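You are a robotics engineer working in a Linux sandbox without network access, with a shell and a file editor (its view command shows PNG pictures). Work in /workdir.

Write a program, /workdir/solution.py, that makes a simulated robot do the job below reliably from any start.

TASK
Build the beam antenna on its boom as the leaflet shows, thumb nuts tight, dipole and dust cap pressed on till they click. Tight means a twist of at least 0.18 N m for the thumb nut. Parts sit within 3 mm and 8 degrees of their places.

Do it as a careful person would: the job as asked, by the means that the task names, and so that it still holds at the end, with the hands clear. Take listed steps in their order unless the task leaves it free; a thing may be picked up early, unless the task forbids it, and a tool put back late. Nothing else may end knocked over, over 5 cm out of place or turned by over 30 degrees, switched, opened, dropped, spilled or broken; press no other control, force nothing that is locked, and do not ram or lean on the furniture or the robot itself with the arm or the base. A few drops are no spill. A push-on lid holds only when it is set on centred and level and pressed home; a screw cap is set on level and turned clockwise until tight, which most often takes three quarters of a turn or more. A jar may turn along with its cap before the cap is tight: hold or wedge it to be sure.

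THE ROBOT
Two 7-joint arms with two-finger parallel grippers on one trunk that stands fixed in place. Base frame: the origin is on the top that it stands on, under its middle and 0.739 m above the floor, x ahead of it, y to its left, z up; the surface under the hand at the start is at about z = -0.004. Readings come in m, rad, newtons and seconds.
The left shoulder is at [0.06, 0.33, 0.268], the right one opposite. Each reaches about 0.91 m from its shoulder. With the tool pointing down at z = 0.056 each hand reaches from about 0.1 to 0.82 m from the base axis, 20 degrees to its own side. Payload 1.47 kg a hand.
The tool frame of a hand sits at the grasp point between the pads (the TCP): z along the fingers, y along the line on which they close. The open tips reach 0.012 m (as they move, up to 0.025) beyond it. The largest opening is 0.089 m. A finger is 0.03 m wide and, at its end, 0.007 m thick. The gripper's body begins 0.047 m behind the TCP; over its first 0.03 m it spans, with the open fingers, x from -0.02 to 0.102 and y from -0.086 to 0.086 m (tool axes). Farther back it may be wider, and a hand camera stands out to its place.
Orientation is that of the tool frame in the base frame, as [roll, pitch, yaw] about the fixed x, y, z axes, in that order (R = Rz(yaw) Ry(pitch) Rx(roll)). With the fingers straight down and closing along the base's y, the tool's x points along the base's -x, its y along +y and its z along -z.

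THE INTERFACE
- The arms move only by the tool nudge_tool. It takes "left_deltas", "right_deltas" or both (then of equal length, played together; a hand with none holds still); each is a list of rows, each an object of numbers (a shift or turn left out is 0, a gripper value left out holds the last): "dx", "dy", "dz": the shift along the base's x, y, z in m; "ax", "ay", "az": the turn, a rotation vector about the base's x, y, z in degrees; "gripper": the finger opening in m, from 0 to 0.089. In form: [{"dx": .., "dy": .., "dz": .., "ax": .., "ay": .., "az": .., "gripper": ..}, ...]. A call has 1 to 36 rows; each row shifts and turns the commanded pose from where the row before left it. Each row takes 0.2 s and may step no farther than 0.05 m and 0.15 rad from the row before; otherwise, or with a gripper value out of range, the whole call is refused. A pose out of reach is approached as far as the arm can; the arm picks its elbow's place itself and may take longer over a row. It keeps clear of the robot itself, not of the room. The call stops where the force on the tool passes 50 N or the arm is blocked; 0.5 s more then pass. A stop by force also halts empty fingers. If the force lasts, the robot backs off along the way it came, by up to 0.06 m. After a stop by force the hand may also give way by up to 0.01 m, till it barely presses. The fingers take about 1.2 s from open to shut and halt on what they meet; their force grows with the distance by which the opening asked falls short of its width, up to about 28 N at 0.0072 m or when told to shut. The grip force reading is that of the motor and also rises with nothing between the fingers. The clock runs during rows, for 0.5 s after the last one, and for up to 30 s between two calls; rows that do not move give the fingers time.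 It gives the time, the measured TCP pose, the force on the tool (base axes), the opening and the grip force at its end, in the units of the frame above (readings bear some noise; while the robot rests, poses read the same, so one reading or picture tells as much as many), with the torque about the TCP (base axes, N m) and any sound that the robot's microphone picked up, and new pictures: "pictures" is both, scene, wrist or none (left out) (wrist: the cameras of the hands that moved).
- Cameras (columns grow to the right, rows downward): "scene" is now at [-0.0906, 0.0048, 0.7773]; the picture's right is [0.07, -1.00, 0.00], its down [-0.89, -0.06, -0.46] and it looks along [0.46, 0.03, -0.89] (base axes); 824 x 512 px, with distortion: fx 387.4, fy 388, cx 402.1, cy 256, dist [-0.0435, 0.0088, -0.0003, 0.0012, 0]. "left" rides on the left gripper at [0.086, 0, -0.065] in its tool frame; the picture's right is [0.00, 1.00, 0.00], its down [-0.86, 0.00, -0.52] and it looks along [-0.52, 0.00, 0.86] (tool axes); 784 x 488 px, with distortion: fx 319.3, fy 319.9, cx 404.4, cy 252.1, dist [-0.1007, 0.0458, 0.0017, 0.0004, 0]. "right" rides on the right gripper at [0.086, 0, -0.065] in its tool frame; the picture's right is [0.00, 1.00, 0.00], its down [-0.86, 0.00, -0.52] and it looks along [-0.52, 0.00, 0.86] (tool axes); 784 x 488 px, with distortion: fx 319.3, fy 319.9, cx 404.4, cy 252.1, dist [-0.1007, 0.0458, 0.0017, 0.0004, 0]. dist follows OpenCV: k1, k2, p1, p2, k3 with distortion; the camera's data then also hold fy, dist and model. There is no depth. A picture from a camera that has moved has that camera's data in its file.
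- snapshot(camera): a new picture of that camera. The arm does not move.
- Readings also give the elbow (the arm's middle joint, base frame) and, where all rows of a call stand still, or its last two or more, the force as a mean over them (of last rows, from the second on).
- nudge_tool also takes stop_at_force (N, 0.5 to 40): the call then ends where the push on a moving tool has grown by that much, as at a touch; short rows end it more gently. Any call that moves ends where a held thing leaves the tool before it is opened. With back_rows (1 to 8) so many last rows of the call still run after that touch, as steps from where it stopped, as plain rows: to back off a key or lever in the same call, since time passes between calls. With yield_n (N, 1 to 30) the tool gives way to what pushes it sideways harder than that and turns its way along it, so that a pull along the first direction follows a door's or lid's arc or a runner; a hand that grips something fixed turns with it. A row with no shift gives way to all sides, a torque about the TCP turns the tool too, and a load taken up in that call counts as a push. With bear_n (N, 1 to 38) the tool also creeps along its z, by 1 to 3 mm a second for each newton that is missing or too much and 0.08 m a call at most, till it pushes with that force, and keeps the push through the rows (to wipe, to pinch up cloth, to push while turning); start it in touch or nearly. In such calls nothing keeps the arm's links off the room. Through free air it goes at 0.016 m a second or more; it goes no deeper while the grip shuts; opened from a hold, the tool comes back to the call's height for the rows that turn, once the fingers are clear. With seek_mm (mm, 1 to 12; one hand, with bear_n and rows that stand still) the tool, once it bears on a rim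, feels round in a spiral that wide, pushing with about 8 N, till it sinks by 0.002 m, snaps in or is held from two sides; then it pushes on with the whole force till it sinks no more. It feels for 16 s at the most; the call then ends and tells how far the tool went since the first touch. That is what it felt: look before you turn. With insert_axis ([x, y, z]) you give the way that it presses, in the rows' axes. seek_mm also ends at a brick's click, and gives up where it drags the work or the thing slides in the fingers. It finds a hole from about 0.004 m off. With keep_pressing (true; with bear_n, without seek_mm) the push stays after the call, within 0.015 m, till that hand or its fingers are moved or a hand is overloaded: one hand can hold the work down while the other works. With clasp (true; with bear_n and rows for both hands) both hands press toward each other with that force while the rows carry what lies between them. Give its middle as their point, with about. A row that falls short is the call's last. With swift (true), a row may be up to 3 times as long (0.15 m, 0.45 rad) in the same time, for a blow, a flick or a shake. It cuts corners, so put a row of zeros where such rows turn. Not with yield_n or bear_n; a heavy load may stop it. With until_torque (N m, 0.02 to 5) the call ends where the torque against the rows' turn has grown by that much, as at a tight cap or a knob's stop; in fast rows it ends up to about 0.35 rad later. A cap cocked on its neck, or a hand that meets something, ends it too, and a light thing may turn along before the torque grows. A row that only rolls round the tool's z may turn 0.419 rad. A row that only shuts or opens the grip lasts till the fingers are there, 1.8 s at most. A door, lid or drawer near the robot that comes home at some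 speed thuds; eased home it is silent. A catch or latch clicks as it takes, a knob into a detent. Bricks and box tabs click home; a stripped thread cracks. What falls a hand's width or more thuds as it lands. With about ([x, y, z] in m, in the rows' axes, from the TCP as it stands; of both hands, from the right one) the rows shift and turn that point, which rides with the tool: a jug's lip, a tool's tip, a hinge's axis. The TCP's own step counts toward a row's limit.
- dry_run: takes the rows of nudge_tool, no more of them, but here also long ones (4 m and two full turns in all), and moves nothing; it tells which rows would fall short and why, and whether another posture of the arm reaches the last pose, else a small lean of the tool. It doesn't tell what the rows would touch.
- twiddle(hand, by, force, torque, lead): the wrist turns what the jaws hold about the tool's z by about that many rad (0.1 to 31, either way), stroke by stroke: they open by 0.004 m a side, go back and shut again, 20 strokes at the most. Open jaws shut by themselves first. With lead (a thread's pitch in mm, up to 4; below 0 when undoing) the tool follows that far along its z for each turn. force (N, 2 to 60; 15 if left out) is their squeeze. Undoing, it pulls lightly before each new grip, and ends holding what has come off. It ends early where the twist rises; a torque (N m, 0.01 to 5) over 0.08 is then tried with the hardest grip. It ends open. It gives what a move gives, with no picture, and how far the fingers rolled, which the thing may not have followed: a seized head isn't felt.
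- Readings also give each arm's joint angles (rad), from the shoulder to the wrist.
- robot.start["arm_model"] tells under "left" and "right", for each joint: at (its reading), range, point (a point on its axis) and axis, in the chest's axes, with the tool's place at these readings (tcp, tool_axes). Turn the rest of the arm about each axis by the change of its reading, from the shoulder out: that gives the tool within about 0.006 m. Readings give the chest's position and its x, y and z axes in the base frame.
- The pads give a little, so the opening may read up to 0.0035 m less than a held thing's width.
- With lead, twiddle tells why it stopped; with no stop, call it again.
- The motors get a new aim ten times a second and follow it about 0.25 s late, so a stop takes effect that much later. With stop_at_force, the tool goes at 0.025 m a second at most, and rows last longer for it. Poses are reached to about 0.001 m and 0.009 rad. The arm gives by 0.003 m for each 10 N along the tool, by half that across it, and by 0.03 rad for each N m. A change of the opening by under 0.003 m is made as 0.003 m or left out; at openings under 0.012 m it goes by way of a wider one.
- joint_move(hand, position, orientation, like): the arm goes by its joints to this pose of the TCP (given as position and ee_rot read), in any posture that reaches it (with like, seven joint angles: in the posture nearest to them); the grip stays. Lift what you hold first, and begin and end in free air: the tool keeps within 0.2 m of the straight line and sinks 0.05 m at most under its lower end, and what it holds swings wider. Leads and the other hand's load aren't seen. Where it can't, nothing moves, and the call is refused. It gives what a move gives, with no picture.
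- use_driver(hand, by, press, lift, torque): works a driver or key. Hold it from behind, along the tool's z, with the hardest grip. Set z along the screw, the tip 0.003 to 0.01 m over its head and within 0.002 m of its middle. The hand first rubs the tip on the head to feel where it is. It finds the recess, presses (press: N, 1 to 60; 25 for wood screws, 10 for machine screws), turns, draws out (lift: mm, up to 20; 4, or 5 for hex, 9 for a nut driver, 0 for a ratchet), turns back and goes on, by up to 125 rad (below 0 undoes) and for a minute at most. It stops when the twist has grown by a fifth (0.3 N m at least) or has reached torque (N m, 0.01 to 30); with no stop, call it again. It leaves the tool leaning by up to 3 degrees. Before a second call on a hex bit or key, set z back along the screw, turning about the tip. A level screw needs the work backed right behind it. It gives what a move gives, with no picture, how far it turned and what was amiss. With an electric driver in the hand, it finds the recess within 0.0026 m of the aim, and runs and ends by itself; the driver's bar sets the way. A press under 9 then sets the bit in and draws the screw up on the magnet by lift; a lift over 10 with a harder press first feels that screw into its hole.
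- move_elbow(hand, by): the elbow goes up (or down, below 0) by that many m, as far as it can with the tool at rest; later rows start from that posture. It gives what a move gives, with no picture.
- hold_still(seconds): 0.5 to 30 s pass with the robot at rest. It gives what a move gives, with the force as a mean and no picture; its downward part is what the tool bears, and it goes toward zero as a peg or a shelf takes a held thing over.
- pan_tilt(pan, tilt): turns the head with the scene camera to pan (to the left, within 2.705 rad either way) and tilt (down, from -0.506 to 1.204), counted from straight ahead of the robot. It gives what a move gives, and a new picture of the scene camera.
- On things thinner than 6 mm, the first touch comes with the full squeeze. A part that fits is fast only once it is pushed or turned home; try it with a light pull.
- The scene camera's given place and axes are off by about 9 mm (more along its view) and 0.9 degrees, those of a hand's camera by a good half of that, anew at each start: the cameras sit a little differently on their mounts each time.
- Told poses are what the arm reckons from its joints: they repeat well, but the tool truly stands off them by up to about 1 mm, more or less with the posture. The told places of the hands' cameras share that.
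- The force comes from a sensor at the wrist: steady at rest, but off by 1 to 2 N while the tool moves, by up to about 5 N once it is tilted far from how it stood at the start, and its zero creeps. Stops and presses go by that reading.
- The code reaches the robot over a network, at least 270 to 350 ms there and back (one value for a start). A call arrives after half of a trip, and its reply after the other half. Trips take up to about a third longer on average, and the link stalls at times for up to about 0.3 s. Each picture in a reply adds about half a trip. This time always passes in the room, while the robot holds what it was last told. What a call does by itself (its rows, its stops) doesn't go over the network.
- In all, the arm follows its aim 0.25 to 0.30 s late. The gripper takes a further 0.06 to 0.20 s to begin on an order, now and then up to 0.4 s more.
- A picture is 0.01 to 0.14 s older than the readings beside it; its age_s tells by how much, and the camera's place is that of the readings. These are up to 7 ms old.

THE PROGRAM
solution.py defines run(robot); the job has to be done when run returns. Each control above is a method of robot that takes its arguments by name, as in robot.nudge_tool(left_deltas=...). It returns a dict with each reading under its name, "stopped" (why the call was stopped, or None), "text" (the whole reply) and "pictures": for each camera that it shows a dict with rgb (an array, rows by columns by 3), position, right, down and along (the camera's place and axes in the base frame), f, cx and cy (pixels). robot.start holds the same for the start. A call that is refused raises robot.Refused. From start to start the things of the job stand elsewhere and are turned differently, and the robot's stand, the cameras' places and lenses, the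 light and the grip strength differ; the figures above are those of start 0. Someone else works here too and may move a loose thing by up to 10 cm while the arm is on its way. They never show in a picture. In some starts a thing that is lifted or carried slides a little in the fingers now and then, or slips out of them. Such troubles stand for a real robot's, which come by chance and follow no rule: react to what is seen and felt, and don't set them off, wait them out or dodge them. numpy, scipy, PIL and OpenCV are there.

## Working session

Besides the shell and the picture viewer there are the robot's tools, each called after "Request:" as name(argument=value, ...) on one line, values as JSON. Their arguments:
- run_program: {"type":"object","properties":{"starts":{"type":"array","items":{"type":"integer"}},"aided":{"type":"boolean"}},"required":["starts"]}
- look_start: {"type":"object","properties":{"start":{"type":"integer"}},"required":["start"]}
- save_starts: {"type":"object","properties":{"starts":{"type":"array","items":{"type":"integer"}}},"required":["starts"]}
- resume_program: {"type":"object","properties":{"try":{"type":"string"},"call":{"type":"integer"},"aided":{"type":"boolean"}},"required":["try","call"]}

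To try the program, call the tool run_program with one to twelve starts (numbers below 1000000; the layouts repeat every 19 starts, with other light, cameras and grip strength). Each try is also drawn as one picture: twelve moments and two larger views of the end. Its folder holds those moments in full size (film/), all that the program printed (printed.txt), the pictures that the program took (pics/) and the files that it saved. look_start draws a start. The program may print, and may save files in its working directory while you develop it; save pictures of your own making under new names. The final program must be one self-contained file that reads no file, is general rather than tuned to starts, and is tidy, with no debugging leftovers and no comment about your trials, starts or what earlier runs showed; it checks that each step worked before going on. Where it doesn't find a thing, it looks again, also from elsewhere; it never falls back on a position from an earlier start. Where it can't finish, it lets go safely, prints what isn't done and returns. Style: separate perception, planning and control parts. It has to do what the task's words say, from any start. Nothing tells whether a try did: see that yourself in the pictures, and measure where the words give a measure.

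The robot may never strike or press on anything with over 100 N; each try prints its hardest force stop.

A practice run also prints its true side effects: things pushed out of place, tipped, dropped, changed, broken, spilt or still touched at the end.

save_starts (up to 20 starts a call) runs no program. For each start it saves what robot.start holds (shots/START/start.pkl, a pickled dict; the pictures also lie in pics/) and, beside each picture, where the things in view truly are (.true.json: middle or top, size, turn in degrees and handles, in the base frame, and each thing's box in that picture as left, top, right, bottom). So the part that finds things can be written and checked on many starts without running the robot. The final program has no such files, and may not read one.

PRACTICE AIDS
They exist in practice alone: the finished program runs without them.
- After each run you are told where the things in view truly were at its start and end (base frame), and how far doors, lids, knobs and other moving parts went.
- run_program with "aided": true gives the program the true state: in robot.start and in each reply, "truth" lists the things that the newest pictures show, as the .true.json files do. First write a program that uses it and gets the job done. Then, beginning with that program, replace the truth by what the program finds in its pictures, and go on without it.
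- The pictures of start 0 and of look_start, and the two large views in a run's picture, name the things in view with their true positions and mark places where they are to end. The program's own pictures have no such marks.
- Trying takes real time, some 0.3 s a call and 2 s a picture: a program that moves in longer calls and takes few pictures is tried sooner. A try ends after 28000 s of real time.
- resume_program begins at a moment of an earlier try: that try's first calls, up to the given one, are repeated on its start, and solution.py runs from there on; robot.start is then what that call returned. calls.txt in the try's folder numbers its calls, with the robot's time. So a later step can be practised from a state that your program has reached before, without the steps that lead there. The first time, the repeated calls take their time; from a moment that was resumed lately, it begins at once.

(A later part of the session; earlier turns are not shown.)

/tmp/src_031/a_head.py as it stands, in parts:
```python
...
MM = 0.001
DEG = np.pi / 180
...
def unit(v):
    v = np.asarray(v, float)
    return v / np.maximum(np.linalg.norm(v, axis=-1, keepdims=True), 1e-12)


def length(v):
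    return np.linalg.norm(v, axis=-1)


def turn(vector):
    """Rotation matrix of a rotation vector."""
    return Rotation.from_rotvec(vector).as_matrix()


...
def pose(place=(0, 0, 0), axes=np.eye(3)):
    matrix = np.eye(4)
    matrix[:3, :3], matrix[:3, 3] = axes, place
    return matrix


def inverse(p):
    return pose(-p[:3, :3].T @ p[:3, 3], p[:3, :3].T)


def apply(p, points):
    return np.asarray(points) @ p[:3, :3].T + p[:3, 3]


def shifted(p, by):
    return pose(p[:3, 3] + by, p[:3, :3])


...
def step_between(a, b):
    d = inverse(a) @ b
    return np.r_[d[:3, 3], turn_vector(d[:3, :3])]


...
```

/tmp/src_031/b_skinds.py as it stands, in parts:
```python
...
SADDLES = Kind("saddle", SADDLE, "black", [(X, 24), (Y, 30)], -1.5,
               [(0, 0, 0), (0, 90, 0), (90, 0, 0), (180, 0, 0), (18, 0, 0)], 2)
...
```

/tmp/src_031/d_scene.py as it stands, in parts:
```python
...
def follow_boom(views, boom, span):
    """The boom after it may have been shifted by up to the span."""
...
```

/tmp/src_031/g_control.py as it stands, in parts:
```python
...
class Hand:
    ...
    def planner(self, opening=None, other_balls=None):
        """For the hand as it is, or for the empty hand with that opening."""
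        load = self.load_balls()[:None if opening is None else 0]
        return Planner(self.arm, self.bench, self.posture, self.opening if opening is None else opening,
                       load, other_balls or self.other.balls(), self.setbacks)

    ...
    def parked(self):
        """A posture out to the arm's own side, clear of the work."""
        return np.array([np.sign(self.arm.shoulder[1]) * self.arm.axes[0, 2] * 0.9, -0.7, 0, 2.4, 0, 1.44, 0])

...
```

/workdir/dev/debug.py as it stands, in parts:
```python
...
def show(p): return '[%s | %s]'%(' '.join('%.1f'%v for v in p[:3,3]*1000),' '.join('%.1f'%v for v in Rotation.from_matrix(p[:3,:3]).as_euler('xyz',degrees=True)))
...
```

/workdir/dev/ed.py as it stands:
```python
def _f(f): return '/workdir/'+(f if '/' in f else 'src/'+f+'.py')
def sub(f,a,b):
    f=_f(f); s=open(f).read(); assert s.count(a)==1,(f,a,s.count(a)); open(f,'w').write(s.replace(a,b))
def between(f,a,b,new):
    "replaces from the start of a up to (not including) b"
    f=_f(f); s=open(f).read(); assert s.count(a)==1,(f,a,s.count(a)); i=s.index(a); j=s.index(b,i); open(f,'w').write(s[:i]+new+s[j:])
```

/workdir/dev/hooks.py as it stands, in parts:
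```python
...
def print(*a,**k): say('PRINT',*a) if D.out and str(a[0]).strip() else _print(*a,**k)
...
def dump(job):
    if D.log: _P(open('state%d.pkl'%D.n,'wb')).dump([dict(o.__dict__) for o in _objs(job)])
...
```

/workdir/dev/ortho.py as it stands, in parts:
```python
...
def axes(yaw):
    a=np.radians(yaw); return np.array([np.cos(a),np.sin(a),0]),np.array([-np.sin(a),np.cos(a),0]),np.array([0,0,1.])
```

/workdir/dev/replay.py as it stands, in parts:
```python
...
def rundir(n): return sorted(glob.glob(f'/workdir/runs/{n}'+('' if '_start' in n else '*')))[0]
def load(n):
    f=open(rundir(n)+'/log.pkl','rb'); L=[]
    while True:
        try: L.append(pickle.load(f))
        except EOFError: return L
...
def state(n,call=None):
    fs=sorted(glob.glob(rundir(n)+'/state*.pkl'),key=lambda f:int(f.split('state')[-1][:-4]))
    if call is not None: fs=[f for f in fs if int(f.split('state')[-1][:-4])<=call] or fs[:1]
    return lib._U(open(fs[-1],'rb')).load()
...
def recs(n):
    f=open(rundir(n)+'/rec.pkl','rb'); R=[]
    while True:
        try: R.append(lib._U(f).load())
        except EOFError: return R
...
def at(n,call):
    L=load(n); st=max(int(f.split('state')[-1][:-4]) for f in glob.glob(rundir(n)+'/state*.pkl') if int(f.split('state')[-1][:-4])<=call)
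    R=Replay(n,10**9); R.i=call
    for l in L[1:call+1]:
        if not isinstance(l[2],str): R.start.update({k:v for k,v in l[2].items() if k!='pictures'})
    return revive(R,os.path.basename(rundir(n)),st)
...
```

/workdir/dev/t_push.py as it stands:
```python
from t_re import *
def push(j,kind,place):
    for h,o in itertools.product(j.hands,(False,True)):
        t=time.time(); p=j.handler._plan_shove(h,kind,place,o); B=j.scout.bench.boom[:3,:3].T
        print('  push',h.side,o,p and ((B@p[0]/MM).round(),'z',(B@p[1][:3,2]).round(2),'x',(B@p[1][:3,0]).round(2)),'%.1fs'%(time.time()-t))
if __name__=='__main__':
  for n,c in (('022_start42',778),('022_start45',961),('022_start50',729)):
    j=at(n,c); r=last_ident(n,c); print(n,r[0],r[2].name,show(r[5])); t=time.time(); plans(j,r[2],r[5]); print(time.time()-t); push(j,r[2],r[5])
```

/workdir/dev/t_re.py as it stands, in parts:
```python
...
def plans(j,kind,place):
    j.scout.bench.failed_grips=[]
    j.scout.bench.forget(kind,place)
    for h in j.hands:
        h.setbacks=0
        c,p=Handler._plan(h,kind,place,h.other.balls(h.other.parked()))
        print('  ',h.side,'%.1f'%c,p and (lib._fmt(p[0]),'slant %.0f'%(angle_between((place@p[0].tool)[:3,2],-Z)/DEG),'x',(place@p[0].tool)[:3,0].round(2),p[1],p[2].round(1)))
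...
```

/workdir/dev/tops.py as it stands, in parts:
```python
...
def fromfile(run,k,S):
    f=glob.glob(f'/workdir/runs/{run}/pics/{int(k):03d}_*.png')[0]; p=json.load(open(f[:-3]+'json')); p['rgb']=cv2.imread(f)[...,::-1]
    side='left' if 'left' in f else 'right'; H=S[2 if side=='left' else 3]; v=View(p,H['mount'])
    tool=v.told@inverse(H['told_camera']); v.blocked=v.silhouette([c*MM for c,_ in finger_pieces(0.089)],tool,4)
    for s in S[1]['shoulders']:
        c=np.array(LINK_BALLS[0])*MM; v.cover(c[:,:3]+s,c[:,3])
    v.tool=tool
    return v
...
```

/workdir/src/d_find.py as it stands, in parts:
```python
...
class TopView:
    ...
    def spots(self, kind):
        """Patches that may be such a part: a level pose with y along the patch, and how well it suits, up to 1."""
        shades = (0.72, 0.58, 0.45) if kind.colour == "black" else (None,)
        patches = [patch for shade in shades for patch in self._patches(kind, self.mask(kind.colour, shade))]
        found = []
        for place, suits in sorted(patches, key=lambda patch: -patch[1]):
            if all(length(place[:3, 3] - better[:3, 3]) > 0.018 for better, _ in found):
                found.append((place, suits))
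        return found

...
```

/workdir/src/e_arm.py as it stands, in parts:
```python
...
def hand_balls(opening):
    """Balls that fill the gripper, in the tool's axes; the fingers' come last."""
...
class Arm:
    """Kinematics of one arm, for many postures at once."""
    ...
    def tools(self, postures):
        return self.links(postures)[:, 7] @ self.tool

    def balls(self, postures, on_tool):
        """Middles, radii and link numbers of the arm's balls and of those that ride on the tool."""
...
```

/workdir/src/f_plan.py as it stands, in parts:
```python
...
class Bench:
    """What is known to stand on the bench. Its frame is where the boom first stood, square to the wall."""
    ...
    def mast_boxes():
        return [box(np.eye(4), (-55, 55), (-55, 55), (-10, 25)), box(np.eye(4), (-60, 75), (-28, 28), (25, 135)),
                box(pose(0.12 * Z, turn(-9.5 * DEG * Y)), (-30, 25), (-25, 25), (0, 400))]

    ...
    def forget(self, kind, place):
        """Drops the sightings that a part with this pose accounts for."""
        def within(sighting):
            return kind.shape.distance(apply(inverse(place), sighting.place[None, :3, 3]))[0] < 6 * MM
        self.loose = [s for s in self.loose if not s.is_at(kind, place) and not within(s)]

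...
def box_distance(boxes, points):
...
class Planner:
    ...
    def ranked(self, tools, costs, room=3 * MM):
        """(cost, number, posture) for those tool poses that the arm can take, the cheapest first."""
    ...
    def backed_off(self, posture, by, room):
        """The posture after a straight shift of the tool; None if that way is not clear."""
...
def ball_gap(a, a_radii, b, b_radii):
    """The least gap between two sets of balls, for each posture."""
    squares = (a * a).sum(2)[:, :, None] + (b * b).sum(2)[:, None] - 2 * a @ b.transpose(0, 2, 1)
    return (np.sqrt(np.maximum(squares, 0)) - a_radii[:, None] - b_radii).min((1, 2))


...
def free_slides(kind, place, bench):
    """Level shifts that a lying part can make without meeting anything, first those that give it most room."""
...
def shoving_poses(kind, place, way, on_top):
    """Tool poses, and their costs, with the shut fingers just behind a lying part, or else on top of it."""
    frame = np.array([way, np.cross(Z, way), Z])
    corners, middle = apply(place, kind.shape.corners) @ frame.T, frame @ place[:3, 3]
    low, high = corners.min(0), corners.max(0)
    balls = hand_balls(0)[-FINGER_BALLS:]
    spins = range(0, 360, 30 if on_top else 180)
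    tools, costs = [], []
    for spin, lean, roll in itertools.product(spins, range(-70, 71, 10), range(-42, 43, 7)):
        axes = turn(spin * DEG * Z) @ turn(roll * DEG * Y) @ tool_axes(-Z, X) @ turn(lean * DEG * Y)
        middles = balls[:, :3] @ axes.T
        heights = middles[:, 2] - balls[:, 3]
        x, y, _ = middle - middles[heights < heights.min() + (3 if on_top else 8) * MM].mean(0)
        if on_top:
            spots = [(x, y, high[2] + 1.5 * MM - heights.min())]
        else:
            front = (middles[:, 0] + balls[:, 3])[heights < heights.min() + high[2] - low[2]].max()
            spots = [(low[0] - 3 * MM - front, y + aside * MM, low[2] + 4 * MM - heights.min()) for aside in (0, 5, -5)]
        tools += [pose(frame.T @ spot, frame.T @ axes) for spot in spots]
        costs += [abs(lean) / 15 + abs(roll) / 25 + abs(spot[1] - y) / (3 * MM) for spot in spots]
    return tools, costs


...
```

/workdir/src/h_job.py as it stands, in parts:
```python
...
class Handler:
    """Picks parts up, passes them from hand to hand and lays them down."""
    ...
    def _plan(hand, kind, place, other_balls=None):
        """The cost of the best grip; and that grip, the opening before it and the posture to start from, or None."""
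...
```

View /workdir/pics/v.png

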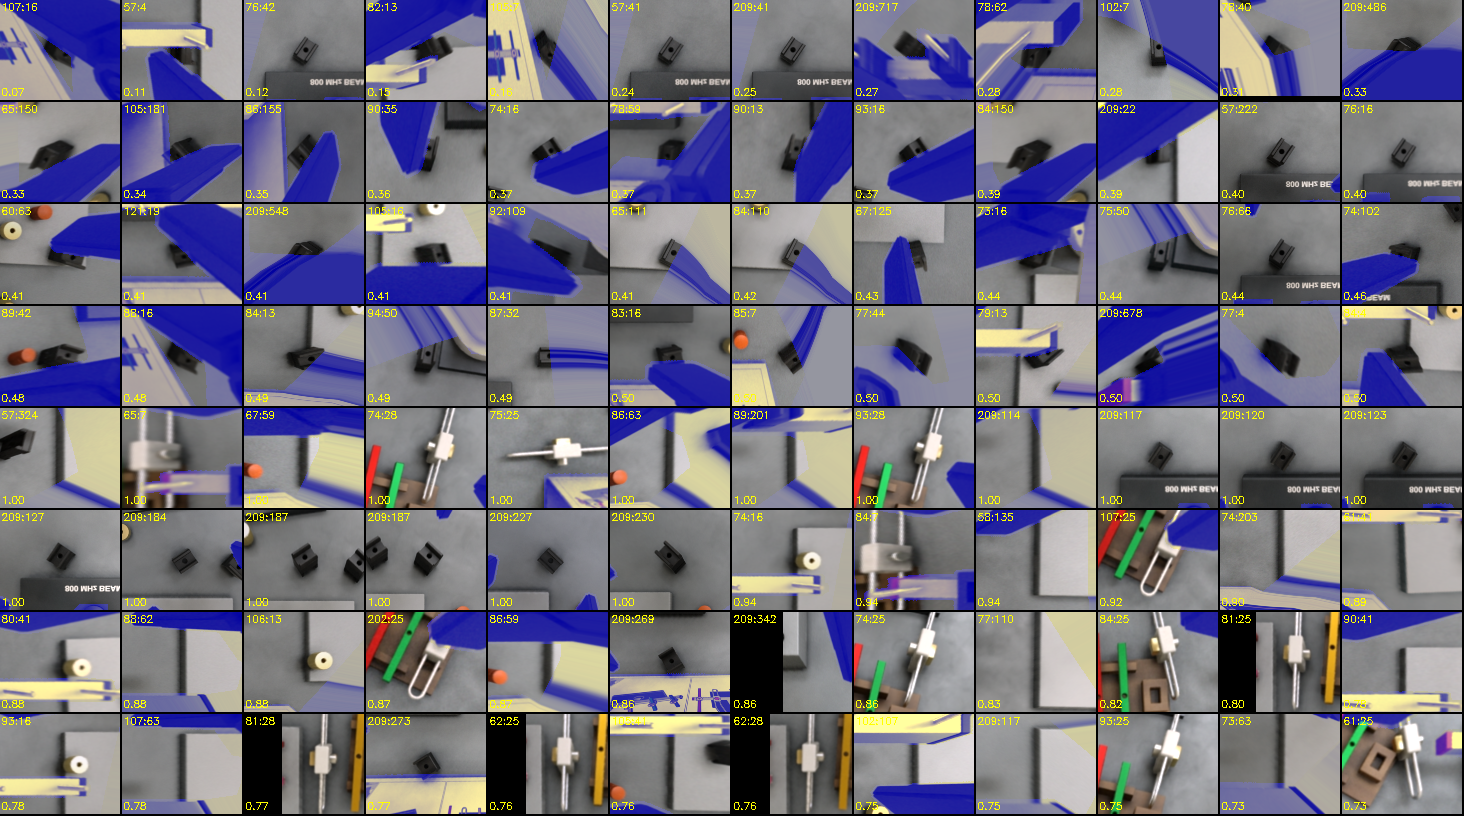

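```bash
cd /workdir/dev && sed -i 's/shades = (0.72, 0.58, 0.45)/shades = (0.72, 0.64, 0.57, 0.5, 0.44)/' ../src/d_find.py && python t_tops.py & cd /workdir/dev; cat > t_201.py <<'E'
from tops import *
S=state('033_start201',0)
for f in sorted(glob.glob('/workdir/runs/032_start201/pics/*.png')):
    k=int(os.path.basename(f)[:3])
    if k<150: continue
    v=fromfile('032_start201',k,S); b0=S[2 if 'left' in f else 3]['boom']
    b,m=follow_boom([v],b0,0.03); print(k,f[-9:-4],(step_between(b0,b)[[0,1,5]]/[MM,MM,DEG]).round(1),round(m,2),end=' | ')
E
KEEP=1 python t_201.py; wait; cat t_re.py
```

```text
150 right [ 0.5  0.3 -0. ] 0.6 | 167 right [ 0.3  0.3 -0. ] 0.67 | 173 right [-1.2 -0.6  0.1] 0.51 | 177 right [-0.9  0.1 -0. ] 0.47 | 182 right [-0.5 -0.7  0.2] 0.66 | 189 _left [-0.4  0.6  0.2] 0.59 | 193 _left [-0.1  0.7 -0. ] 0.69 | 215 right [-0.5 -1.1  0.2] 0.67 | 219 right [-0.1  0.1 -0.2] 0.56 | 227 _left [-0.4  0.6  0. ] 0.45 | 231 _left [-0.3  0.7  0. ] 0.7 | 253 right [-0.1 -0.5  0. ] 0.74 | 257 right [-0.5 -0.9  0.2] 0.66 | 265 _left [-0.4  0.9 -0. ] 0.49 | 269 _left [-0.2  0.7 -0. ] 0.69 | 290 right [-0.5 -0.9  0.2] 0.67 | 293 right [-0.6 -0.3 -0.1] 0.44 | 301 _left [-0.4  0.4  0.2] 0.59 | 305 _left [-0.3  0.4  0. ] 0.69 | 325 right [ 0.1 -0.6  0. ] 0.73 | 329 right [-0.5 -1.   0.2] 0.69 | 336 _left [-0.3  0.5  0.1] 0.56 | 339 _left [-0.4  0.4  0. ] 0.45 | true 1709 below [(0.03, 0), (0.1, 2), (0.3, 9), (0.5, 43), (0.8, 141)] err [ 3.34  8.48 14.99]
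false above [(0.03, 641), (0.1, 389), (0.3, 149), (0.5, 93), (0.8, 35)]
from replay import *
from t_cap import explain
def last_ident(n,call):
    return [r for r in recs(n) if r[1]=='identify' and r[0]<=call][-1]
def plans(j,kind,place):
    j.scout.bench.failed_grips=[]
    j.scout.bench.forget(kind,place)
    for h in j.hands:
        h.setbacks=0
        c,p=Handler._plan(h,kind,place,h.other.balls(h.other.parked()))
        print('  ',h.side,'%.1f'%c,p and (lib._fmt(p[0]),'slant %.0f'%(angle_between((place@p[0].tool)[:3,2],-Z)/DEG),'x',(place@p[0].tool)[:3,0].round(2),p[1],p[2].round(1)))
if __name__=='__main__':
  for n,c in (('022_start42',778),('022_start45',961),('022_start50',729)):
    j=at(n,c); r=last_ident(n,c); print(n,r[0],r[2].name,show(r[5])); plans(j,r[2],r[5])
```

```bash
cd /workdir/dev && cat > t_201.py <<'E'
from t_push import *
sts=sorted(int(f.split('state')[-1][:-4]) for f in glob.glob(rundir('033_start201')+'/state*.pkl'))
j=at('033_start201',sts[2]); B=j.scout.bench
place=pose([0.357,-0.213,0.005],turn(2*DEG*Z)); B.forget(SADDLES,pose([0.268,-0.238,0]))
if __name__=='__main__':
    print(sts[2],show(inverse(B.boom)@place), show(inverse(B.boom)@B.board))
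    plans(j,SADDLES,place); push(j,SADDLES,place)
    print([ (B.boom[:3,:3].T@s/MM).round()[:2].tolist() for s in free_slides(SADDLES,place,B)])
    h=j.hands[0]
    for sb in range(5):
        h.setbacks=sb
        c,p=Handler._plan(h,SADDLES,place,h.other.balls(h.other.parked())); print(c,p[2],show(h.arm.tools(p[2])[0]))
E
python t_201.py; cat t_cap.py | head -30
```

```text
144 [139.2 -6.2 10.9 | 0.0 -0.0 89.6] [333.1 19.3 -0.0 | -0.0 0.0 0.2]
   left 4.7 ('grip(w30 lean60 c4.1)', 'slant 60', 'x', array([0.5 , 0.02, 0.87]), 0.046, array([ 1.5,  0.7,  0. ,  1.8, -1.3,  1.1,  2.4]))
   right inf None
144    0 ## shove left False None
  push left False None 12.7s
144    0 ## shove left True None
  push left True None 8.2s
144    0 ## shove right False (array([ 26., -14.,   0.]), array([ 0.59, -0.31, -0.74]))
  push right False (array([15., 26., -0.]), 'z', array([ 0.34,  0.58, -0.74]), 'x', array([ 0.86, -0.51, -0.  ])) 12.1s
144    0 ## shove right True None
  push right True None 9.6s
[[-1.0, -130.0], [64.0, -113.0], [74.0, 42.0], [73.0, -43.0], [1.0, 130.0], [55.0, -0.0], [-1.0, -85.0], [48.0, 27.0], [47.0, -28.0], [66.0, 112.0], [42.0, -74.0], [30.0, -0.0], [1.0, 85.0], [26.0, 15.0], [26.0, -15.0], [43.0, 73.0], [-0.0, -55.0], [27.0, -48.0], [28.0, 47.0], [15.0, -26.0], [15.0, 26.0], [-0.0, -30.0], [0.0, 55.0], [-15.0, -26.0], [0.0, 30.0], [-15.0, 26.0]]
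4.674361163987054 [ 1.47  0.74  0.    1.76 -1.29  1.12  2.41] [298.8 -215.0 49.0 | 180.0 -60.0 2.0]
4.915877613930558 [ 1.47  0.74  0.    1.76 -1.29  1.12  2.41] [298.8 -215.0 49.0 | 180.0 -60.0 2.0]
4.967460307837436 [ 1.47  0.74  0.    1.76 -1.29  1.12  2.41] [298.8 -215.0 49.0 | 180.0 -60.0 2.0]
5.477288595814608 [ 1.47  0.74  0.    1.76 -1.28  1.12  2.41] [297.5 -215.1 49.8 | 180.0 -60.0 2.0]
5.726081744606985 [ 1.47  0.74  0.    1.76 -1.29  1.12  2.41] [298.8 -215.0 49.0 | 180.0 -60.0 2.0]
from replay import *
def explain(j,hand,kind,place,n=12,maxlean=20):
    j.scout.bench.forget(kind,place)
    options=[g for g in grips(kind,-place[2,:3]) if angle_between(g.tool[:3,2],-Z)<maxlean*DEG]; P=hand.planner(options[0].width+0.010)
    tools=np.array([place@g.tool for g in options]); body,fing=P.hand_gaps(tools)
    rows=[]
    for sw in (0,.5,-.5,1,-1):
        q,good=hand.arm.reach(tools,np.full(len(tools),sw)); tb,tr=P.gaps(q)
        for i in np.flatnonzero(good): rows.append((min(tr[i]-0.003,tb[i]),i,sw,tb[i],tr[i],q[i]))
    rows.sort(key=lambda r:-r[0])
    for m,i,sw,tb,tr,q in rows[:n]:
        g=options[i]; t=tools[i]
        print('lean %.0f cost %.1f'%(angle_between(g.tool[:3,2],-Z)/DEG,g.cost),'x',t[:3,0].round(2),'sw',sw,'body %.1f fing %.1f tb %.1f tr %.1f'%(body[i]/MM,fing[i]/MM,tb/MM,tr/MM),q.round(1),why(P,q))
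    r=Handler._plan(hand,kind,place); print('plan',r and (lib._fmt(r[0]),r[1],r[2]))
if __name__=='__main__':
    j=at('021_start26',385); explain(j,j.hands[1],CAPS,pose(np.array([110.4,-261.9,4.1])*MM),4)
    j=at('021_start29',196); explain(j,j.hands[0],ELEMENTS[0],pose(np.array([164.2,170.2,13.4])*MM,turn(-63.4*DEG*Z)),6)
    print(show(j.scout.bench.rack) if j.scout.bench.rack is not None else None, [(s.kind.name,show(s.place),round(s.votes,1)) for s in j.scout.bench.loose if s.votes>1.2 and length(s.place[:2,3]-[.164,.17])<.12])
    save([[pic('021_start29',196,1)]])
```

```bash
cd /workdir/dev && cat > t_dev.py <<'E'
from replay import *
rows=[]
for d in sorted(glob.glob('/workdir/runs/0[23]*_start*')):
    n=os.path.basename(d)
    if not os.path.exists(d+'/log.pkl'): continue
    L=load(n); rd=dict(L[0][2])
    if 'arm_model' not in rd: continue
    A={s:Arm(rd['arm_model'][s],np.array(rd['chest position'])) for s in('left','right')}
    for i,l in enumerate(L[1:],1):
        before=dict(rd)
        if not isinstance(l[2],str): rd.update(l[2])
        if l[0]!='joint_move': continue
        s=l[1]['hand']; o='left' if s=='right' else 'right'; q=np.array(l[1]['like'])
        if not isinstance(l[2],str) and l[2]['stopped']: continue
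        dev=np.nan if isinstance(l[2],str) else np.abs(np.array(rd[s+'_joint angles'])-q).max()
        rows.append((n,i,s,dev,q,np.array(before[s+'_joint angles']),np.array(rd[s+'_joint angles']),np.array(rd[o+'_joint angles']),rd[s+'_opening'],rd[o+'_opening'],l[2] if isinstance(l[2],str) else ''))
pickle.dump((rows,A),open('/tmp/jm.pkl','wb'))
E
python t_dev.py; cat > t_dev2.py <<'E'
from replay import *
rows,A=pickle.load(open('/tmp/jm.pkl','rb'))
def gaps(s,q,qo,op,oo):
    o='left' if s=='right' else 'right'
    m,r,l=A[s].balls(q,hand_balls(op)); m=m[0]; m2,r2,l2=A[o].balls(qo,hand_balls(oo)); m2=m2[0]
    g=length(m[:,None]-m2)-r[:,None]-r2; g[l<3]=9; i,k=np.unravel_index(g.argmin(),g.shape)
    gs=length(m[:,None]-m)-r[:,None]-r; gs[l<5]=9; gs[:,l>2]=9; i2,k2=np.unravel_index(gs.argmin(),gs.shape)
    gm=box_distance(Bench.mast_boxes(),m)-r
    return g.min()/MM,l[i],l2[k],gs.min()/MM,l[i2],l[k2],gm.min()/MM,l[gm.argmin()]
if __name__=='__main__':
  dev=np.array([r[3] for r in rows]); print(len(rows),'refused',np.isnan(dev).sum(),[(t,(dev>t).sum()) for t in(.02,.05,.1,.3,1)])
  for n,i,s,d,q,q0,q1,qo,op,oo,txt in rows:
    if d>0.08 or np.isnan(d): print(n[:3]+n[9:],i,s[0],'%.2f'%d,q.round(1),'' if np.isnan(d) else q1.round(1),'oth %.0f %d-%d self %.0f %d-%d mast %.0f %d'%gaps(s,q,qo,op,oo),txt[24:44])
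  print('201:','oth %.0f %d-%d self %.0f %d-%d mast %.0f %d'%gaps('left',np.array([1.47,0.74,0.,1.76,-1.29,1.12,2.41]),np.array([np.sign(A['right'].shoulder[1])*A['right'].axes[0,2]*0.9,-0.7,0,2.4,0,1.44,0]),.046,.089))
E
python t_dev2.py | tr -s ' ' | cut -c1-170 | tail -70
```

```text
Traceback (most recent call last):
  File "/workdir/dev/t_dev.py", line 13, in <module>
    s=l[1]['hand']; o='left' if s=='right' else 'right'; q=np.array(l[1]['like'])
                                                                    ~~~~^^^^^^^^
KeyError: 'like'
Traceback (most recent call last):
  File "/workdir/dev/t_dev2.py", line 2, in <module>
    rows,A=pickle.load(open('/tmp/jm.pkl','rb'))
                       ~~~~^^^^^^^^^^^^^^^^^^^^
FileNotFoundError: [Errno 2] No such file or directory: '/tmp/jm.pkl'
```

```bash
cd /workdir/dev && sed -i "s/if l\[0\]!='joint_move': continue/if l[0]!='joint_move' or 'like' not in l[1]: continue/" t_dev.py && python t_dev.py && python t_dev2.py | tr -s ' ' | cut -c1-170 > /tmp/o.txt; wc -l /tmp/o.txt; head -1 /tmp/o.txt; grep -v nan /tmp/o.txt | tail -30; grep nan /tmp/o.txt | awk '{print $(NF-3),$(NF-2),$(NF-1),$NF}' | sort | uniq -c; grep nan /tmp/o.txt | awk '!s[$1]++' | tail -30
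```

```text
1025 /tmp/o.txt
10869 refused 138 [(0.02, np.int64(5596)), (0.05, np.int64(2256)), (0.1, np.int64(604)), (0.3, np.int64(20)), (1, np.int64(0))]
03194 680 l 0.09 [ 0.3 0. 0. 2.2 0.1 0.9 -1.3] [ 0.2 0. 0.1 2.2 0.1 0.9 -1.3] oth 429 5-2 self 182 5-2 mast 169 1 
033201 17 l 0.21 [ 1.4 -0. 0. 1.9 -0.3 1.6 2.5] [ 1.2 -0. 0.2 1.9 -0.3 1.6 2.5] oth 60 7-2 self 215 5-2 mast 68 5 
033201 42 r 0.10 [ 0.6 -0.1 0. 2.2 0.2 1.2 -2.5] [ 0.7 -0.1 -0.1 2.2 0.2 1.2 -2.5] oth 302 7-2 self 185 5-2 mast 180 1 
033201 48 r 0.11 [ 0. 0.1 0. 1.8 0.4 1.4 -2.2] [ 0.1 0.1 -0.1 1.8 0.4 1.4 -2.2] oth 464 3-3 self 222 5-2 mast 171 1 
033201 545 r 0.10 [-0.5 0.1 0. 2.4 -0. 0.5 0.1] [-0.6 0.1 0.1 2.4 -0. 0.6 0.1] oth 476 3-3 self 161 5-2 mast 192 1 
033201 662 l 0.10 [ 0.3 -0. 0. 2.5 0. 0.7 0.8] [ 0.4 -0. -0.1 2.5 -0. 0.7 0.8] oth 403 5-2 self 145 5-2 mast 169 1 
033201 674 l 0.13 [ 0.6 -0.1 -0.1 2.2 -0. 1. 1. ] [ 0.5 -0.1 0. 2.2 0. 1. 1. ] oth 344 5-2 self 180 5-2 mast 180 1 
033201 675 l 0.19 [ 0.8 -0. 0. 2.3 0. 0.8 0.9] [ 0.6 -0. 0.2 2.3 0. 0.8 0.9] oth 232 5-2 self 170 5-2 mast 192 1 
033201 730 r 0.11 [0.9 0. 0. 2.2 0. 0.9 1.6] [0.8 0. 0.1 2.2 0. 0.9 1.6] oth 217 5-2 self 184 5-2 mast 195 1 
033202 14 l 0.09 [ 0.9 0.1 0. 2. -0.2 1.2 2.5] [ 0.8 0.1 0.1 2. -0.2 1.2 2.5] oth 224 5-2 self 202 5-2 mast 194 1 
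033202 33 r 0.12 [ 0.8 0.1 0. 2. -0. 1. 1. ] [ 0.7 0.1 0.1 2. -0. 1. 1. ] oth 240 5-2 self 203 5-2 mast 190 1 
033202 42 r 0.10 [ 0.8 0.2 0. 1.9 0.2 1.3 -2.5] [ 0.7 0.2 0.1 1.8 0.2 1.3 -2.5] oth 234 7-1 self 221 5-2 mast 188 1 
033202 76 r 0.09 [ 1.1 -0.1 0. 2.3 0. 0.9 -0.3] [ 1. -0.1 0.1 2.3 0. 0.9 -0.3] oth 106 7-1 self 174 5-2 mast 137 5 
033202 166 r 0.09 [ 0.7 -0. 0. 2.3 0. 0.9 -2.5] [ 0.6 -0. 0.1 2.3 0. 0.9 -2.5] oth 267 5-2 self 171 5-2 mast 185 1 
033202 565 r 0.09 [-0.2 -0. 0. 2.5 -0.1 0.6 1. ] [-0.1 -0. -0.1 2.5 -0.1 0.6 1. ] oth 462 3-3 self 144 5-2 mast 176 1 
033202 568 r 0.12 [-0.2 0.1 0. 2.4 -0.1 0.7 2.5] [-0.1 0.1 -0.1 2.4 -0.1 0.7 2.5] oth 467 3-3 self 158 5-2 mast 177 1 
033202 572 r 0.12 [-0.2 0. 0. 2.5 0. 0.6 2.3] [-0.1 0. -0.1 2.5 0. 0.6 2.3] oth 465 3-3 self 148 5-2 mast 178 1 
033202 683 r 0.08 [-0.2 0.1 0. 2.4 -0.1 0.6 1.4] [-0.3 0.1 0.1 2.4 -0.2 0.6 1.4] oth 472 3-3 self 162 5-2 mast 180 1 
033202 686 r 0.15 [-0.3 0.1 0. 2.5 0. 0.5 -0.3] [-0.4 0.1 0.1 2.5 0. 0.5 -0.3] oth 468 3-3 self 152 5-2 mast 182 1 
033209 14 l 0.10 [ 1. -0.1 0. 2.2 -0.2 1.2 2.5] [ 0.9 -0.1 0.1 2.2 -0.2 1.2 2.5] oth 190 5-2 self 181 5-2 mast 172 7 
033209 30 r 0.14 [ 1. -0. 0. 2.2 -0.1 1.1 2.5] [ 0.8 -0. 0.1 2.2 -0.1 1.1 2.4] oth 184 5-2 self 190 5-2 mast 188 7 
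033209 33 r 0.10 [ 0.9 -0. 0. 2.2 0. 0.9 1. ] [ 0.8 0. 0.1 2.2 -0. 0.9 1. ] oth 210 5-2 self 182 5-2 mast 196 1 
033209 224 r 0.09 [ 0.6 -0.1 0. 2.2 0.6 0.9 1.6] [ 0.6 -0.1 -0.1 2.2 0.6 0.9 1.6] oth 301 7-1 self 180 5-2 mast 177 1 
033209 245 r 0.09 [ 0.7 -0. 0. 2.3 0.2 1.1 0.5] [ 0.6 -0. 0.1 2.3 0.2 1.1 0.5] oth 270 5-2 self 174 5-2 mast 185 1 
033209 304 l 0.10 [ 0.5 0. 0.1 2.4 1.1 1.2 -0.9] [ 0.4 0. 0.2 2.4 1.1 1.2 -0.9] oth 224 7-1 self 155 5-2 mast 166 7 
033209 460 l 0.09 [ 1. 0.1 0. 2.2 -0. 0.9 1.1] [ 1.1 0.1 -0.1 2.2 0. 0.9 1.1] oth 173 5-2 self 188 5-2 mast 202 1 
033209 612 r 0.10 [0.7 0.2 0. 2.1 0.5 1.2 0.8] [0.6 0.2 0.1 2.1 0.5 1.2 0.8] oth 242 7-1 self 196 5-2 mast 185 1 
033209 636 r 0.13 [1. 0. 0. 2.3 0. 0.8 1. ] [ 0.8 0. 0.1 2.3 -0. 0.9 1. ] oth 189 5-2 self 174 5-2 mast 196 7 
033209 650 r 0.13 [ 0.2 0. 0. 2.1 0.1 1. -1.4] [ 0.1 0. 0.1 2.1 0.1 1. -1.4] oth 464 3-3 self 198 5-2 mast 169 1 
201: oth 17 6-1 self 230 5-2 mast 71 5
    138 found no way ther
02023 491 r nan [ 0.3 0.2 0.5 2.5 0.5 1.3 -2.7] oth 264 5-2 self 139 5-2 mast 61 7 it found no way ther
02025 202 r nan [ 0.2 0.1 0. 2.7 -0.5 -0.4 0.3] oth 431 5-2 self 124 5-2 mast 169 1 it found no way ther
02039 575 l nan [ 1.2 0. 0. 2.5 -0.1 1.2 -0.1] oth 140 6-2 self 150 5-2 mast 39 7 it found no way ther
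02056 205 r nan [ 0.9 0. 0. 2.6 -1.1 -0.4 0.7] oth 131 7-1 self 136 5-2 mast 156 7 it found no way ther
02126 280 r nan [ 0.4 -0.5 0. 2.8 1.1 0.8 2.7] oth 361 7-1 self 100 5-2 mast 171 1 it found no way ther
02129 137 r nan [ 1.2 0.5 0. 2.4 0.6 -0.6 -0.2] oth 156 5-1 self 156 5-2 mast 63 5 it found no way ther
02133 311 l nan [ 0.1 0.4 0. 2. 0.6 1.3 -2.6] oth 462 7-1 self 210 5-2 mast 169 1 it found no way ther
02253 834 l nan [ 1.3 -0. 0.1 2.1 0.1 1. -1.3] oth 18 7-2 self 196 5-2 mast 64 5 it found no way ther
02764 537 l nan [1.5 0.3 0. 2.2 0.2 0.4 2.7] oth 5 6-2 self 185 5-2 mast 13 5 it found no way ther
02887 742 l nan [ 2.5 -1.1 0. 2.8 0.2 1.8 0.4] oth 345 6-3 self 7 7-0 mast 144 6 it found no way ther
02888 2231 r nan [ 0.6 -1.6 0. 2.7 0.4 1.8 -0.9] oth 317 7-2 self 30 7-1 mast 151 7 it found no way ther
03176 120 l nan [ 1.1 0.2 0. 2.9 -0.4 -0.7 0. ] oth 141 7-1 self 84 5-2 mast 38 7 it found no way ther
03181 534 r nan [ 0.7 -0.6 0. 2.8 0.8 1.3 -2.1] oth 230 7-2 self 106 5-2 mast 82 7 it found no way ther
033209 303 l nan [ 0.9 0.3 0. 2.1 0.7 1.3 -2.5] oth 140 7-1 self 195 5-2 mast 92 7 it found no way ther
```

```bash
cd /workdir/dev && cat > t_dev3.py <<'E'
from t_dev2 import *
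out=[]
for n,i,s,d,q,q0,q1,qo,op,oo,txt in rows:
    o='left' if s=='right' else 'right'
    m,r,l=A[s].balls(np.linspace(q0,q if np.isnan(d) else q1,9)[1:],hand_balls(op)); m2,r2,l2=A[o].balls(qo,hand_balls(oo))
    k=l>2; g=ball_gap(m[:,k],r[k],m2[:,l2<7],r2[l2<7])
    if g.min()<0.03: out.append((g.min()/MM,g[-1]/MM,np.isnan(d),n[:3]+':'+n[9:],i,gaps(s,q,qo,op,oo)[1:3]))
out.sort()
print(' | '.join('%.0f/%.0f %s %s %d %d-%d'%(a,b,'REF' if c else 'ok',n,i,*k) for a,b,c,n,i,k in out[:150]))
E
python t_dev3.py
```

```text
3/3 ok 028:105 282 7-1 | 5/5 REF 027:64 539 6-2 | 5/5 REF 027:64 541 6-2 | 5/5 REF 027:64 542 6-2 | 5/5 REF 027:64 537 6-2 | 5/5 REF 027:64 544 6-2 | 5/5 REF 027:64 546 6-2 | 5/5 REF 027:64 547 6-2 | 5/5 REF 027:64 549 6-2 | 5/5 ok 028:86 257 7-1 | 6/63 ok 022:45 1018 7-2 | 7/7 REF 027:64 550 6-2 | 7/14 ok 022:45 1000 7-1 | 8/12 ok 022:45 1075 7-1 | 9/9 ok 028:102 747 6-2 | 10/10 ok 027:58 98 7-1 | 10/11 ok 027:64 545 7-1 | 11/16 ok 028:86 520 6-1 | 11/11 ok 028:86 528 7-1 | 11/74 ok 027:58 110 7-1 | 11/11 ok 021:33 265 6-2 | 12/12 ok 027:64 548 6-2 | 12/12 ok 031:92 502 6-2 | 13/13 ok 027:73 433 6-2 | 13/49 ok 031:92 513 7-1 | 13/13 ok 031:76 504 6-2 | 13/13 ok 022:48 248 6-2 | 13/13 ok 027:57 672 6-2 | 14/68 ok 028:82 446 5-2 | 14/14 ok 027:67 266 6-2 | 14/14 ok 022:53 844 6-2 | 14/14 ok 028:91 810 6-2 | 14/15 ok 027:57 683 7-1 | 14/49 ok 027:73 444 7-1 | 14/14 ok 033:209 545 6-2 | 15/15 ok 022:45 1037 7-1 | 15/51 ok 022:48 244 7-1 | 15/15 ok 027:57 667 7-1 | 15/15 ok 020:39 546 6-2 | 16/197 ok 027:61 567 5-2 | 16/46 ok 028:102 758 7-1 | 16/31 ok 022:44 117 7-1 | 16/61 ok 031:76 515 7-1 | 16/16 ok 028:87 1126 6-2 | 16/55 ok 022:53 855 7-1 | 17/33 ok 022:53 703 6-1 | 17/17 ok 022:45 963 7-1 | 17/56 ok 028:91 821 7-1 | 17/30 ok 028:91 658 6-1 | 17/64 ok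 031:94 458 7-1 | 17/22 ok 031:79 411 6-2 | 17/44 ok 028:102 463 5-2 | 18/18 REF 022:53 834 7-2 | 18/18 REF 022:53 836 7-2 | 18/18 REF 022:53 838 7-2 | 18/18 ok 027:58 475 7-1 | 19/420 ok 021:33 270 5-2 | 19/19 ok 022:47 411 6-2 | 19/19 ok 021:33 129 6-2 | 19/231 ok 025:8 223 6-2 | 19/19 ok 028:83 723 6-1 | 19/19 ok 028:102 529 7-1 | 19/31 ok 027:57 668 6-2 | 19/21 ok 022:52 245 7-1 | 19/64 ok 033:209 556 7-1 | 19/47 ok 028:102 740 6-2 | 19/19 ok 028:85 409 6-2 | 20/31 ok 028:121 425 7-1 | 20/20 ok 022:53 837 7-1 | 20/22 ok 028:105 542 7-1 | 20/98 ok 022:40 730 7-1 | 20/35 ok 028:91 663 5-1 | 20/21 ok 021:29 493 5-2 | 21/21 ok 027:64 543 7-1 | 21/50 ok 028:87 1139 7-1 | 21/38 ok 031:84 761 7-1 | 21/21 ok 028:121 654 7-1 | 21/32 ok 028:86 547 7-1 | 21/40 ok 027:64 502 7-1 | 22/22 ok 022:40 727 7-1 | 22/29 ok 028:105 543 7-1 | 22/59 ok 027:67 262 7-1 | 22/22 ok 031:79 78 7-1 | 22/39 ok 027:64 527 7-1 | 22/23 ok 022:40 735 7-1 | 22/41 ok 028:121 421 5-2 | 22/43 ok 031:90 240 7-1 | 22/58 ok 022:44 489 7-1 | 22/22 ok 027:64 501 7-1 | 22/26 ok 031:90 251 7-1 | 22/40 ok 028:102 530 5-2 | 22/23 ok 027:64 462 7-1 | 22/22 ok 027:64 526 7-1 | 22/33 ok 027:64 531 7-2 | 22/36 ok 022:53 708 5-1 | 22/33 ok 027:64 506 7-2 | 22/43 ok 022:52 246 7-1 | 22/22 ok 022:45 799 7-1 | 22/40 ok 027:64 590 7-1 | 23/27 ok 027:71 295 7-1 | 23/33 ok 027:64 594 7-2 | 23/56 ok 028:86 519 7-2 | 23/23 ok 028:86 551 7-1 | 23/32 ok 027:75 468 7-1 | 23/23 ok 027:64 589 7-1 | 23/43 ok 022:47 423 7-1 | 24/28 ok 022:52 257 7-1 | 24/34 ok 028:82 115 7-2 | 24/199 ok 031:90 252 5-2 | 24/29 ok 027:61 561 6-2 | 24/201 ok 027:71 296 5-2 | 24/70 ok 028:105 547 7-1 | 24/33 ok 027:61 827 5-1 | 24/200 ok 022:52 258 5-2 | 24/34 ok 028:102 466 7-2 | 25/48 ok 028:82 132 7-1 | 25/25 ok 024:45 9 7-1 | 25/62 ok 027:64 569 7-2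 | 25/37 ok 027:64 566 7-1 | 25/25 ok 022:53 203 6-1 | 25/42 ok 022:45 1033 7-1 | 25/33 ok 022:53 700 5-1 | 25/25 ok 027:58 464 6-1 | 25/36 ok 028:121 659 5-2 | 26/26 ok 033:201 155 7-1 | 26/33 ok 031:80 732 5-1 | 26/67 ok 028:85 421 7-1 | 26/43 ok 031:92 501 7-1 | 26/28 ok 028:121 655 5-2 | 26/32 ok 022:45 995 7-1 | 26/79 ok 028:83 724 6-1 | 26/419 ok 027:64 446 5-2 | 26/33 ok 028:91 655 5-1 | 27/52 ok 022:48 370 7-1 | 27/411 ok 027:64 463 7-1 | 27/418 ok 021:33 134 5-2 | 27/41 ok 022:45 959 7-1 | 27/113 ok 022:53 722 7-1 | 27/27 ok 020:23 500 6-1 | 27/27 ok 022:49 151 7-1 | 27/207 ok 028:105 293 5-2 | 27/34 ok 022:45 1070 7-1 | 28/39 ok 028:86 515 7-1 | 28/31 ok 031:90 235 5-2 | 28/36 ok 028:102 537 5-2 | 28/28 ok 027:57 434 6-1 | 28/44 ok 027:71 283 7-1 | 28/227 ok 020:23 506 7-1 | 28/37 ok 028:105 548 7-0 | 28/28 ok 033:209 541 7-1
```

```bash
cd /workdir/dev && cat t_cover.py; cat x_shove.py; cat > t_moved.py <<'E'
# where did parts get identified, in the boom frame (all dev runs)
from replay import *
for d in sorted(glob.glob('/workdir/runs/0[23]*_start*')):
    n=os.path.basename(d)
    if not os.path.exists(d+'/rec.pkl') or not glob.glob(d+'/state*.pkl'): continue
    try: b=state(n)[1]['boom']; R=recs(n)
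    except Exception as e: continue
    seen=[]
    for r in R:
        if r[1]!='identify': continue
        p=apply(inverse(b),r[5][:3,3])
        if abs(p[0])<0.21 and abs(p[1])<0.09 and not any(length(p-q)<.015 for q in seen): seen.append(p); print(n[:3]+':'+n[9:],r[0],r[2].name[:8],(p/MM).round(),end=' | ')
E
python t_moved.py | tr -s ' '; ls -d ../runs/0[23]*_start* | wc -l
```

```text
from t_re import *
import sys
j=at('022_start50',729); b=j.scout.bench; b.failed_grips=[]; b.loose=[]
for h in j.hands: h.setbacks=0
kind={'cap':CAPS,'nut':NUTS}[sys.argv[1]]; R=turn(float(sys.argv[2])*DEG*X)
for y in (-105,-85,-68,-45,-25,0,35,75):
    row=''
    for x in range(-210,211,21):
        onfoot=-108<x<102 and abs(y)<55
        p=b.boom@pose([x*MM,y*MM,(7+15*onfoot)*MM],R)
        if box_distance(b.furniture(),p[None,:3,3]+4*MM*Z)[0]<10*MM: row+=' '; continue
        H=j.hands[::-1] if x>0 else j.hands
        if any(Handler._plan(h,kind,p,h.other.balls(h.other.parked()))[1] for h in H): row+='.'; continue
        a=j.handler._plan_shove(H[0],kind,p,False) is not None
        if a: row+='p'; continue
        row+='d' if j.handler._plan_shove(H[0],kind,p,True) is not None else 'X'
    print('%5d'%y,row,flush=True)
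def experiment(robot):
    job=Job(robot); job.set_up(); b=job.scout.bench
    for kind,top in ((CAPS,False),(NUTS,False),(SADDLES,False),(CAPS,True),(DIPOLES,False),(ELEMENTS[1],False),(NUTS,False)):
      try:
        hand,place,views=job.scout.locate(kind); b.forget(kind,place)
        if job.handler._shove(hand,kind,place,top):
            hand.grip(.089); hand.view(); say('SHOVED',kind.name,true_near(kind,b.loose[-1].place))
      except Trouble as e: say('TROUBLE',e); job._recover()
    job.finish()
020:23 86 dipole [-202. 31. 21.] | 020:39 869 saddle [117. 10. 8.] | 020:55 766 thumb nu [-209. 28. 7.] | 020:56 227 dust cap [199. -53. 9.] | 020:56 606 thumb nu [187. 63. 8.] | 022:43 204 saddle [-110. 12. -20.] | 022:43 309 saddle [117. 4. 12.] | 022:44 206 saddle [-104. -3. -9.] | 022:50 729 dust cap [123. -41. 8.] | 022:51 194 saddle [-113. 1. -32.] | 027:57 63 saddle [206. 41. 12.] | 027:57 370 saddle [152. 40. 13.] | 027:57 415 saddle [191. 29. 12.] | 027:61 545 thumb nu [-64. -80. 7.] | 027:74 218 saddle [-103. 19. -43.] | 027:74 234 saddle [-106. 17. 18.] | 027:74 241 saddle [-114. 31. 26.] | 028:82 203 saddle [-107. -22. -35.] | 028:82 209 saddle [-109. 9. 17.] | 028:82 212 saddle [-103. 2. 2.] | 028:89 201 saddle [-107. 5. 6.] | 031:76 87 saddle [207. 40. 12.] | 033:209 63 saddle [207. 41. 13.] | 033:209 107 saddle [-88. 29. -21.] | 83
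```

```bash
cd /workdir/dev && cat > t_201b.py <<'E'
from t_201 import *
kind=SADDLES; B.forget(kind,place); room=.5*MM
for shift in free_slides(kind,place,B):
    s='%12s'%(B.boom[:3,:3].T@shift/MM).round()[:2]
    for hand in j.hands:
        parked=hand.other.balls(hand.other.parked()); planner=hand.planner(0,parked)
        tools,costs=shoving_poses(kind,place,unit(shift),False); R=planner.ranked(tools,costs,room); ok=[]
        for k,(_,i,q) in enumerate(R[:120]):
            back=-0.06*tools[i][:3,2]; a,e=planner.backed_off(q,back,room),planner.backed_off(q,shift,room)
            if a is not None and e is not None and planner.backed_off(e,back,room) is not None: ok.append(k); break
        s+=' | %s grip %.1f poses %d ok %s'%(hand.side,Handler._plan(hand,kind,shifted(place,shift),parked)[0],len(R),ok)
    print(s)
E
python t_201b.py
```

```text
[  -1. -130.] | left grip 2.0 poses 63 ok [] | right grip 3.4 poses 103 ok []
[  64. -113.] | left grip 2.6 poses 27 ok [] | right grip 3.9 poses 41 ok []
   [74. 42.] | left grip 1.2 poses 0 ok [] | right grip 1.2 poses 0 ok []
 [ 73. -43.] | left grip 1.0 poses 0 ok [] | right grip 1.6 poses 0 ok []
 [  1. 130.] | left grip 1.0 poses 109 ok [] | right grip 1.3 poses 187 ok []
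   [55. -0.] | left grip inf poses 0 ok [] | right grip 3.9 poses 0 ok []
 [ -1. -85.] | left grip 0.8 poses 63 ok [] | right grip 2.3 poses 103 ok []
   [48. 27.] | left grip 3.8 poses 0 ok [] | right grip 3.6 poses 0 ok []
 [ 47. -28.] | left grip 1.5 poses 0 ok [] | right grip 1.6 poses 0 ok []
 [ 66. 112.] | left grip 3.1 poses 51 ok [] | right grip 0.5 poses 76 ok []
 [ 42. -74.] | left grip 1.2 poses 27 ok [] | right grip 2.8 poses 41 ok []
   [30. -0.] | left grip inf poses 0 ok [] | right grip 5.5 poses 0 ok []
   [ 1. 85.] | left grip 0.8 poses 109 ok [] | right grip 0.8 poses 187 ok []
   [26. 15.] | left grip inf poses 0 ok [] | right grip 6.5 poses 0 ok []
 [ 26. -15.] | left grip 3.8 poses 0 ok [] | right grip 4.9 poses 0 ok []
   [43. 73.] | left grip 0.8 poses 51 ok [] | right grip 0.8 poses 76 ok []
 [ -0. -55.] | left grip 0.8 poses 63 ok [] | right grip 1.3 poses 103 ok []
 [ 27. -48.] | left grip 0.8 poses 27 ok [] | right grip 1.4 poses 41 ok []
   [28. 47.] | left grip 1.1 poses 51 ok [] | right grip 1.1 poses 76 ok []
 [ 15. -26.] | left grip 1.6 poses 27 ok [] | right grip 1.6 poses 41 ok []
   [15. 26.] | left grip inf poses 51 ok [24] | right grip 3.7 poses 76 ok [24]
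 [ -0. -30.] | left grip 1.3 poses 63 ok [] | right grip 1.3 poses 103 ok []
   [ 0. 55.] | left grip 0.8 poses 109 ok [] | right grip 0.8 poses 187 ok []
 [-15. -26.] | left grip inf poses 46 ok [] | right grip inf poses 94 ok []
   [ 0. 30.] | left grip 3.6 poses 109 ok [] | right grip 3.6 poses 187 ok []
 [-15.  26.] | left grip inf poses 113 ok [25] | right grip inf poses 238 ok [104]
```

```bash
cd /workdir/dev && python - <<'E'
from ed import *
sub('f_plan','spins = range(0, 360, 30 if on_top else 180)','spins = range(0, 360, 30 if on_top else 90)')
E
python t_201b.py
```

```text
[  -1. -130.] | left grip 2.0 poses 205 ok [] | right grip 3.4 poses 360 ok []
[  64. -113.] | left grip 2.6 poses 100 ok [] | right grip 3.9 poses 136 ok []
   [74. 42.] | left grip 1.2 poses 0 ok [] | right grip 1.2 poses 0 ok []
 [ 73. -43.] | left grip 1.0 poses 0 ok [] | right grip 1.6 poses 0 ok []
 [  1. 130.] | left grip 1.0 poses 311 ok [] | right grip 1.3 poses 479 ok []
   [55. -0.] | left grip inf poses 0 ok [] | right grip 3.9 poses 0 ok []
 [ -1. -85.] | left grip 0.8 poses 205 ok [] | right grip 2.3 poses 360 ok []
   [48. 27.] | left grip 3.8 poses 0 ok [] | right grip 3.6 poses 0 ok []
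 [ 47. -28.] | left grip 1.5 poses 0 ok [] | right grip 1.6 poses 0 ok []
 [ 66. 112.] | left grip 3.1 poses 187 ok [] | right grip 0.5 poses 255 ok []
 [ 42. -74.] | left grip 1.2 poses 100 ok [] | right grip 2.8 poses 136 ok []
   [30. -0.] | left grip inf poses 0 ok [] | right grip 5.5 poses 0 ok []
   [ 1. 85.] | left grip 0.8 poses 311 ok [] | right grip 0.8 poses 479 ok []
   [26. 15.] | left grip inf poses 0 ok [] | right grip 6.5 poses 0 ok []
 [ 26. -15.] | left grip 3.8 poses 0 ok [] | right grip 4.9 poses 0 ok []
   [43. 73.] | left grip 0.8 poses 187 ok [] | right grip 0.8 poses 255 ok []
 [ -0. -55.] | left grip 0.8 poses 205 ok [] | right grip 1.3 poses 360 ok []
 [ 27. -48.] | left grip 0.8 poses 100 ok [] | right grip 1.4 poses 136 ok []
   [28. 47.] | left grip 1.1 poses 187 ok [] | right grip 1.1 poses 255 ok []
 [ 15. -26.] | left grip 1.6 poses 100 ok [] | right grip 1.6 poses 136 ok []
   [15. 26.] | left grip inf poses 187 ok [13] | right grip 3.7 poses 255 ok [33]
 [ -0. -30.] | left grip 1.3 poses 205 ok [] | right grip 1.3 poses 360 ok []
   [ 0. 55.] | left grip 0.8 poses 311 ok [] | right grip 0.8 poses 479 ok []
 [-15. -26.] | left grip inf poses 111 ok [] | right grip inf poses 313 ok []
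   [ 0. 30.] | left grip 3.6 poses 311 ok [] | right grip 3.6 poses 479 ok []
 [-15.  26.] | left grip inf poses 252 ok [39] | right grip inf poses 524 ok [18]
```

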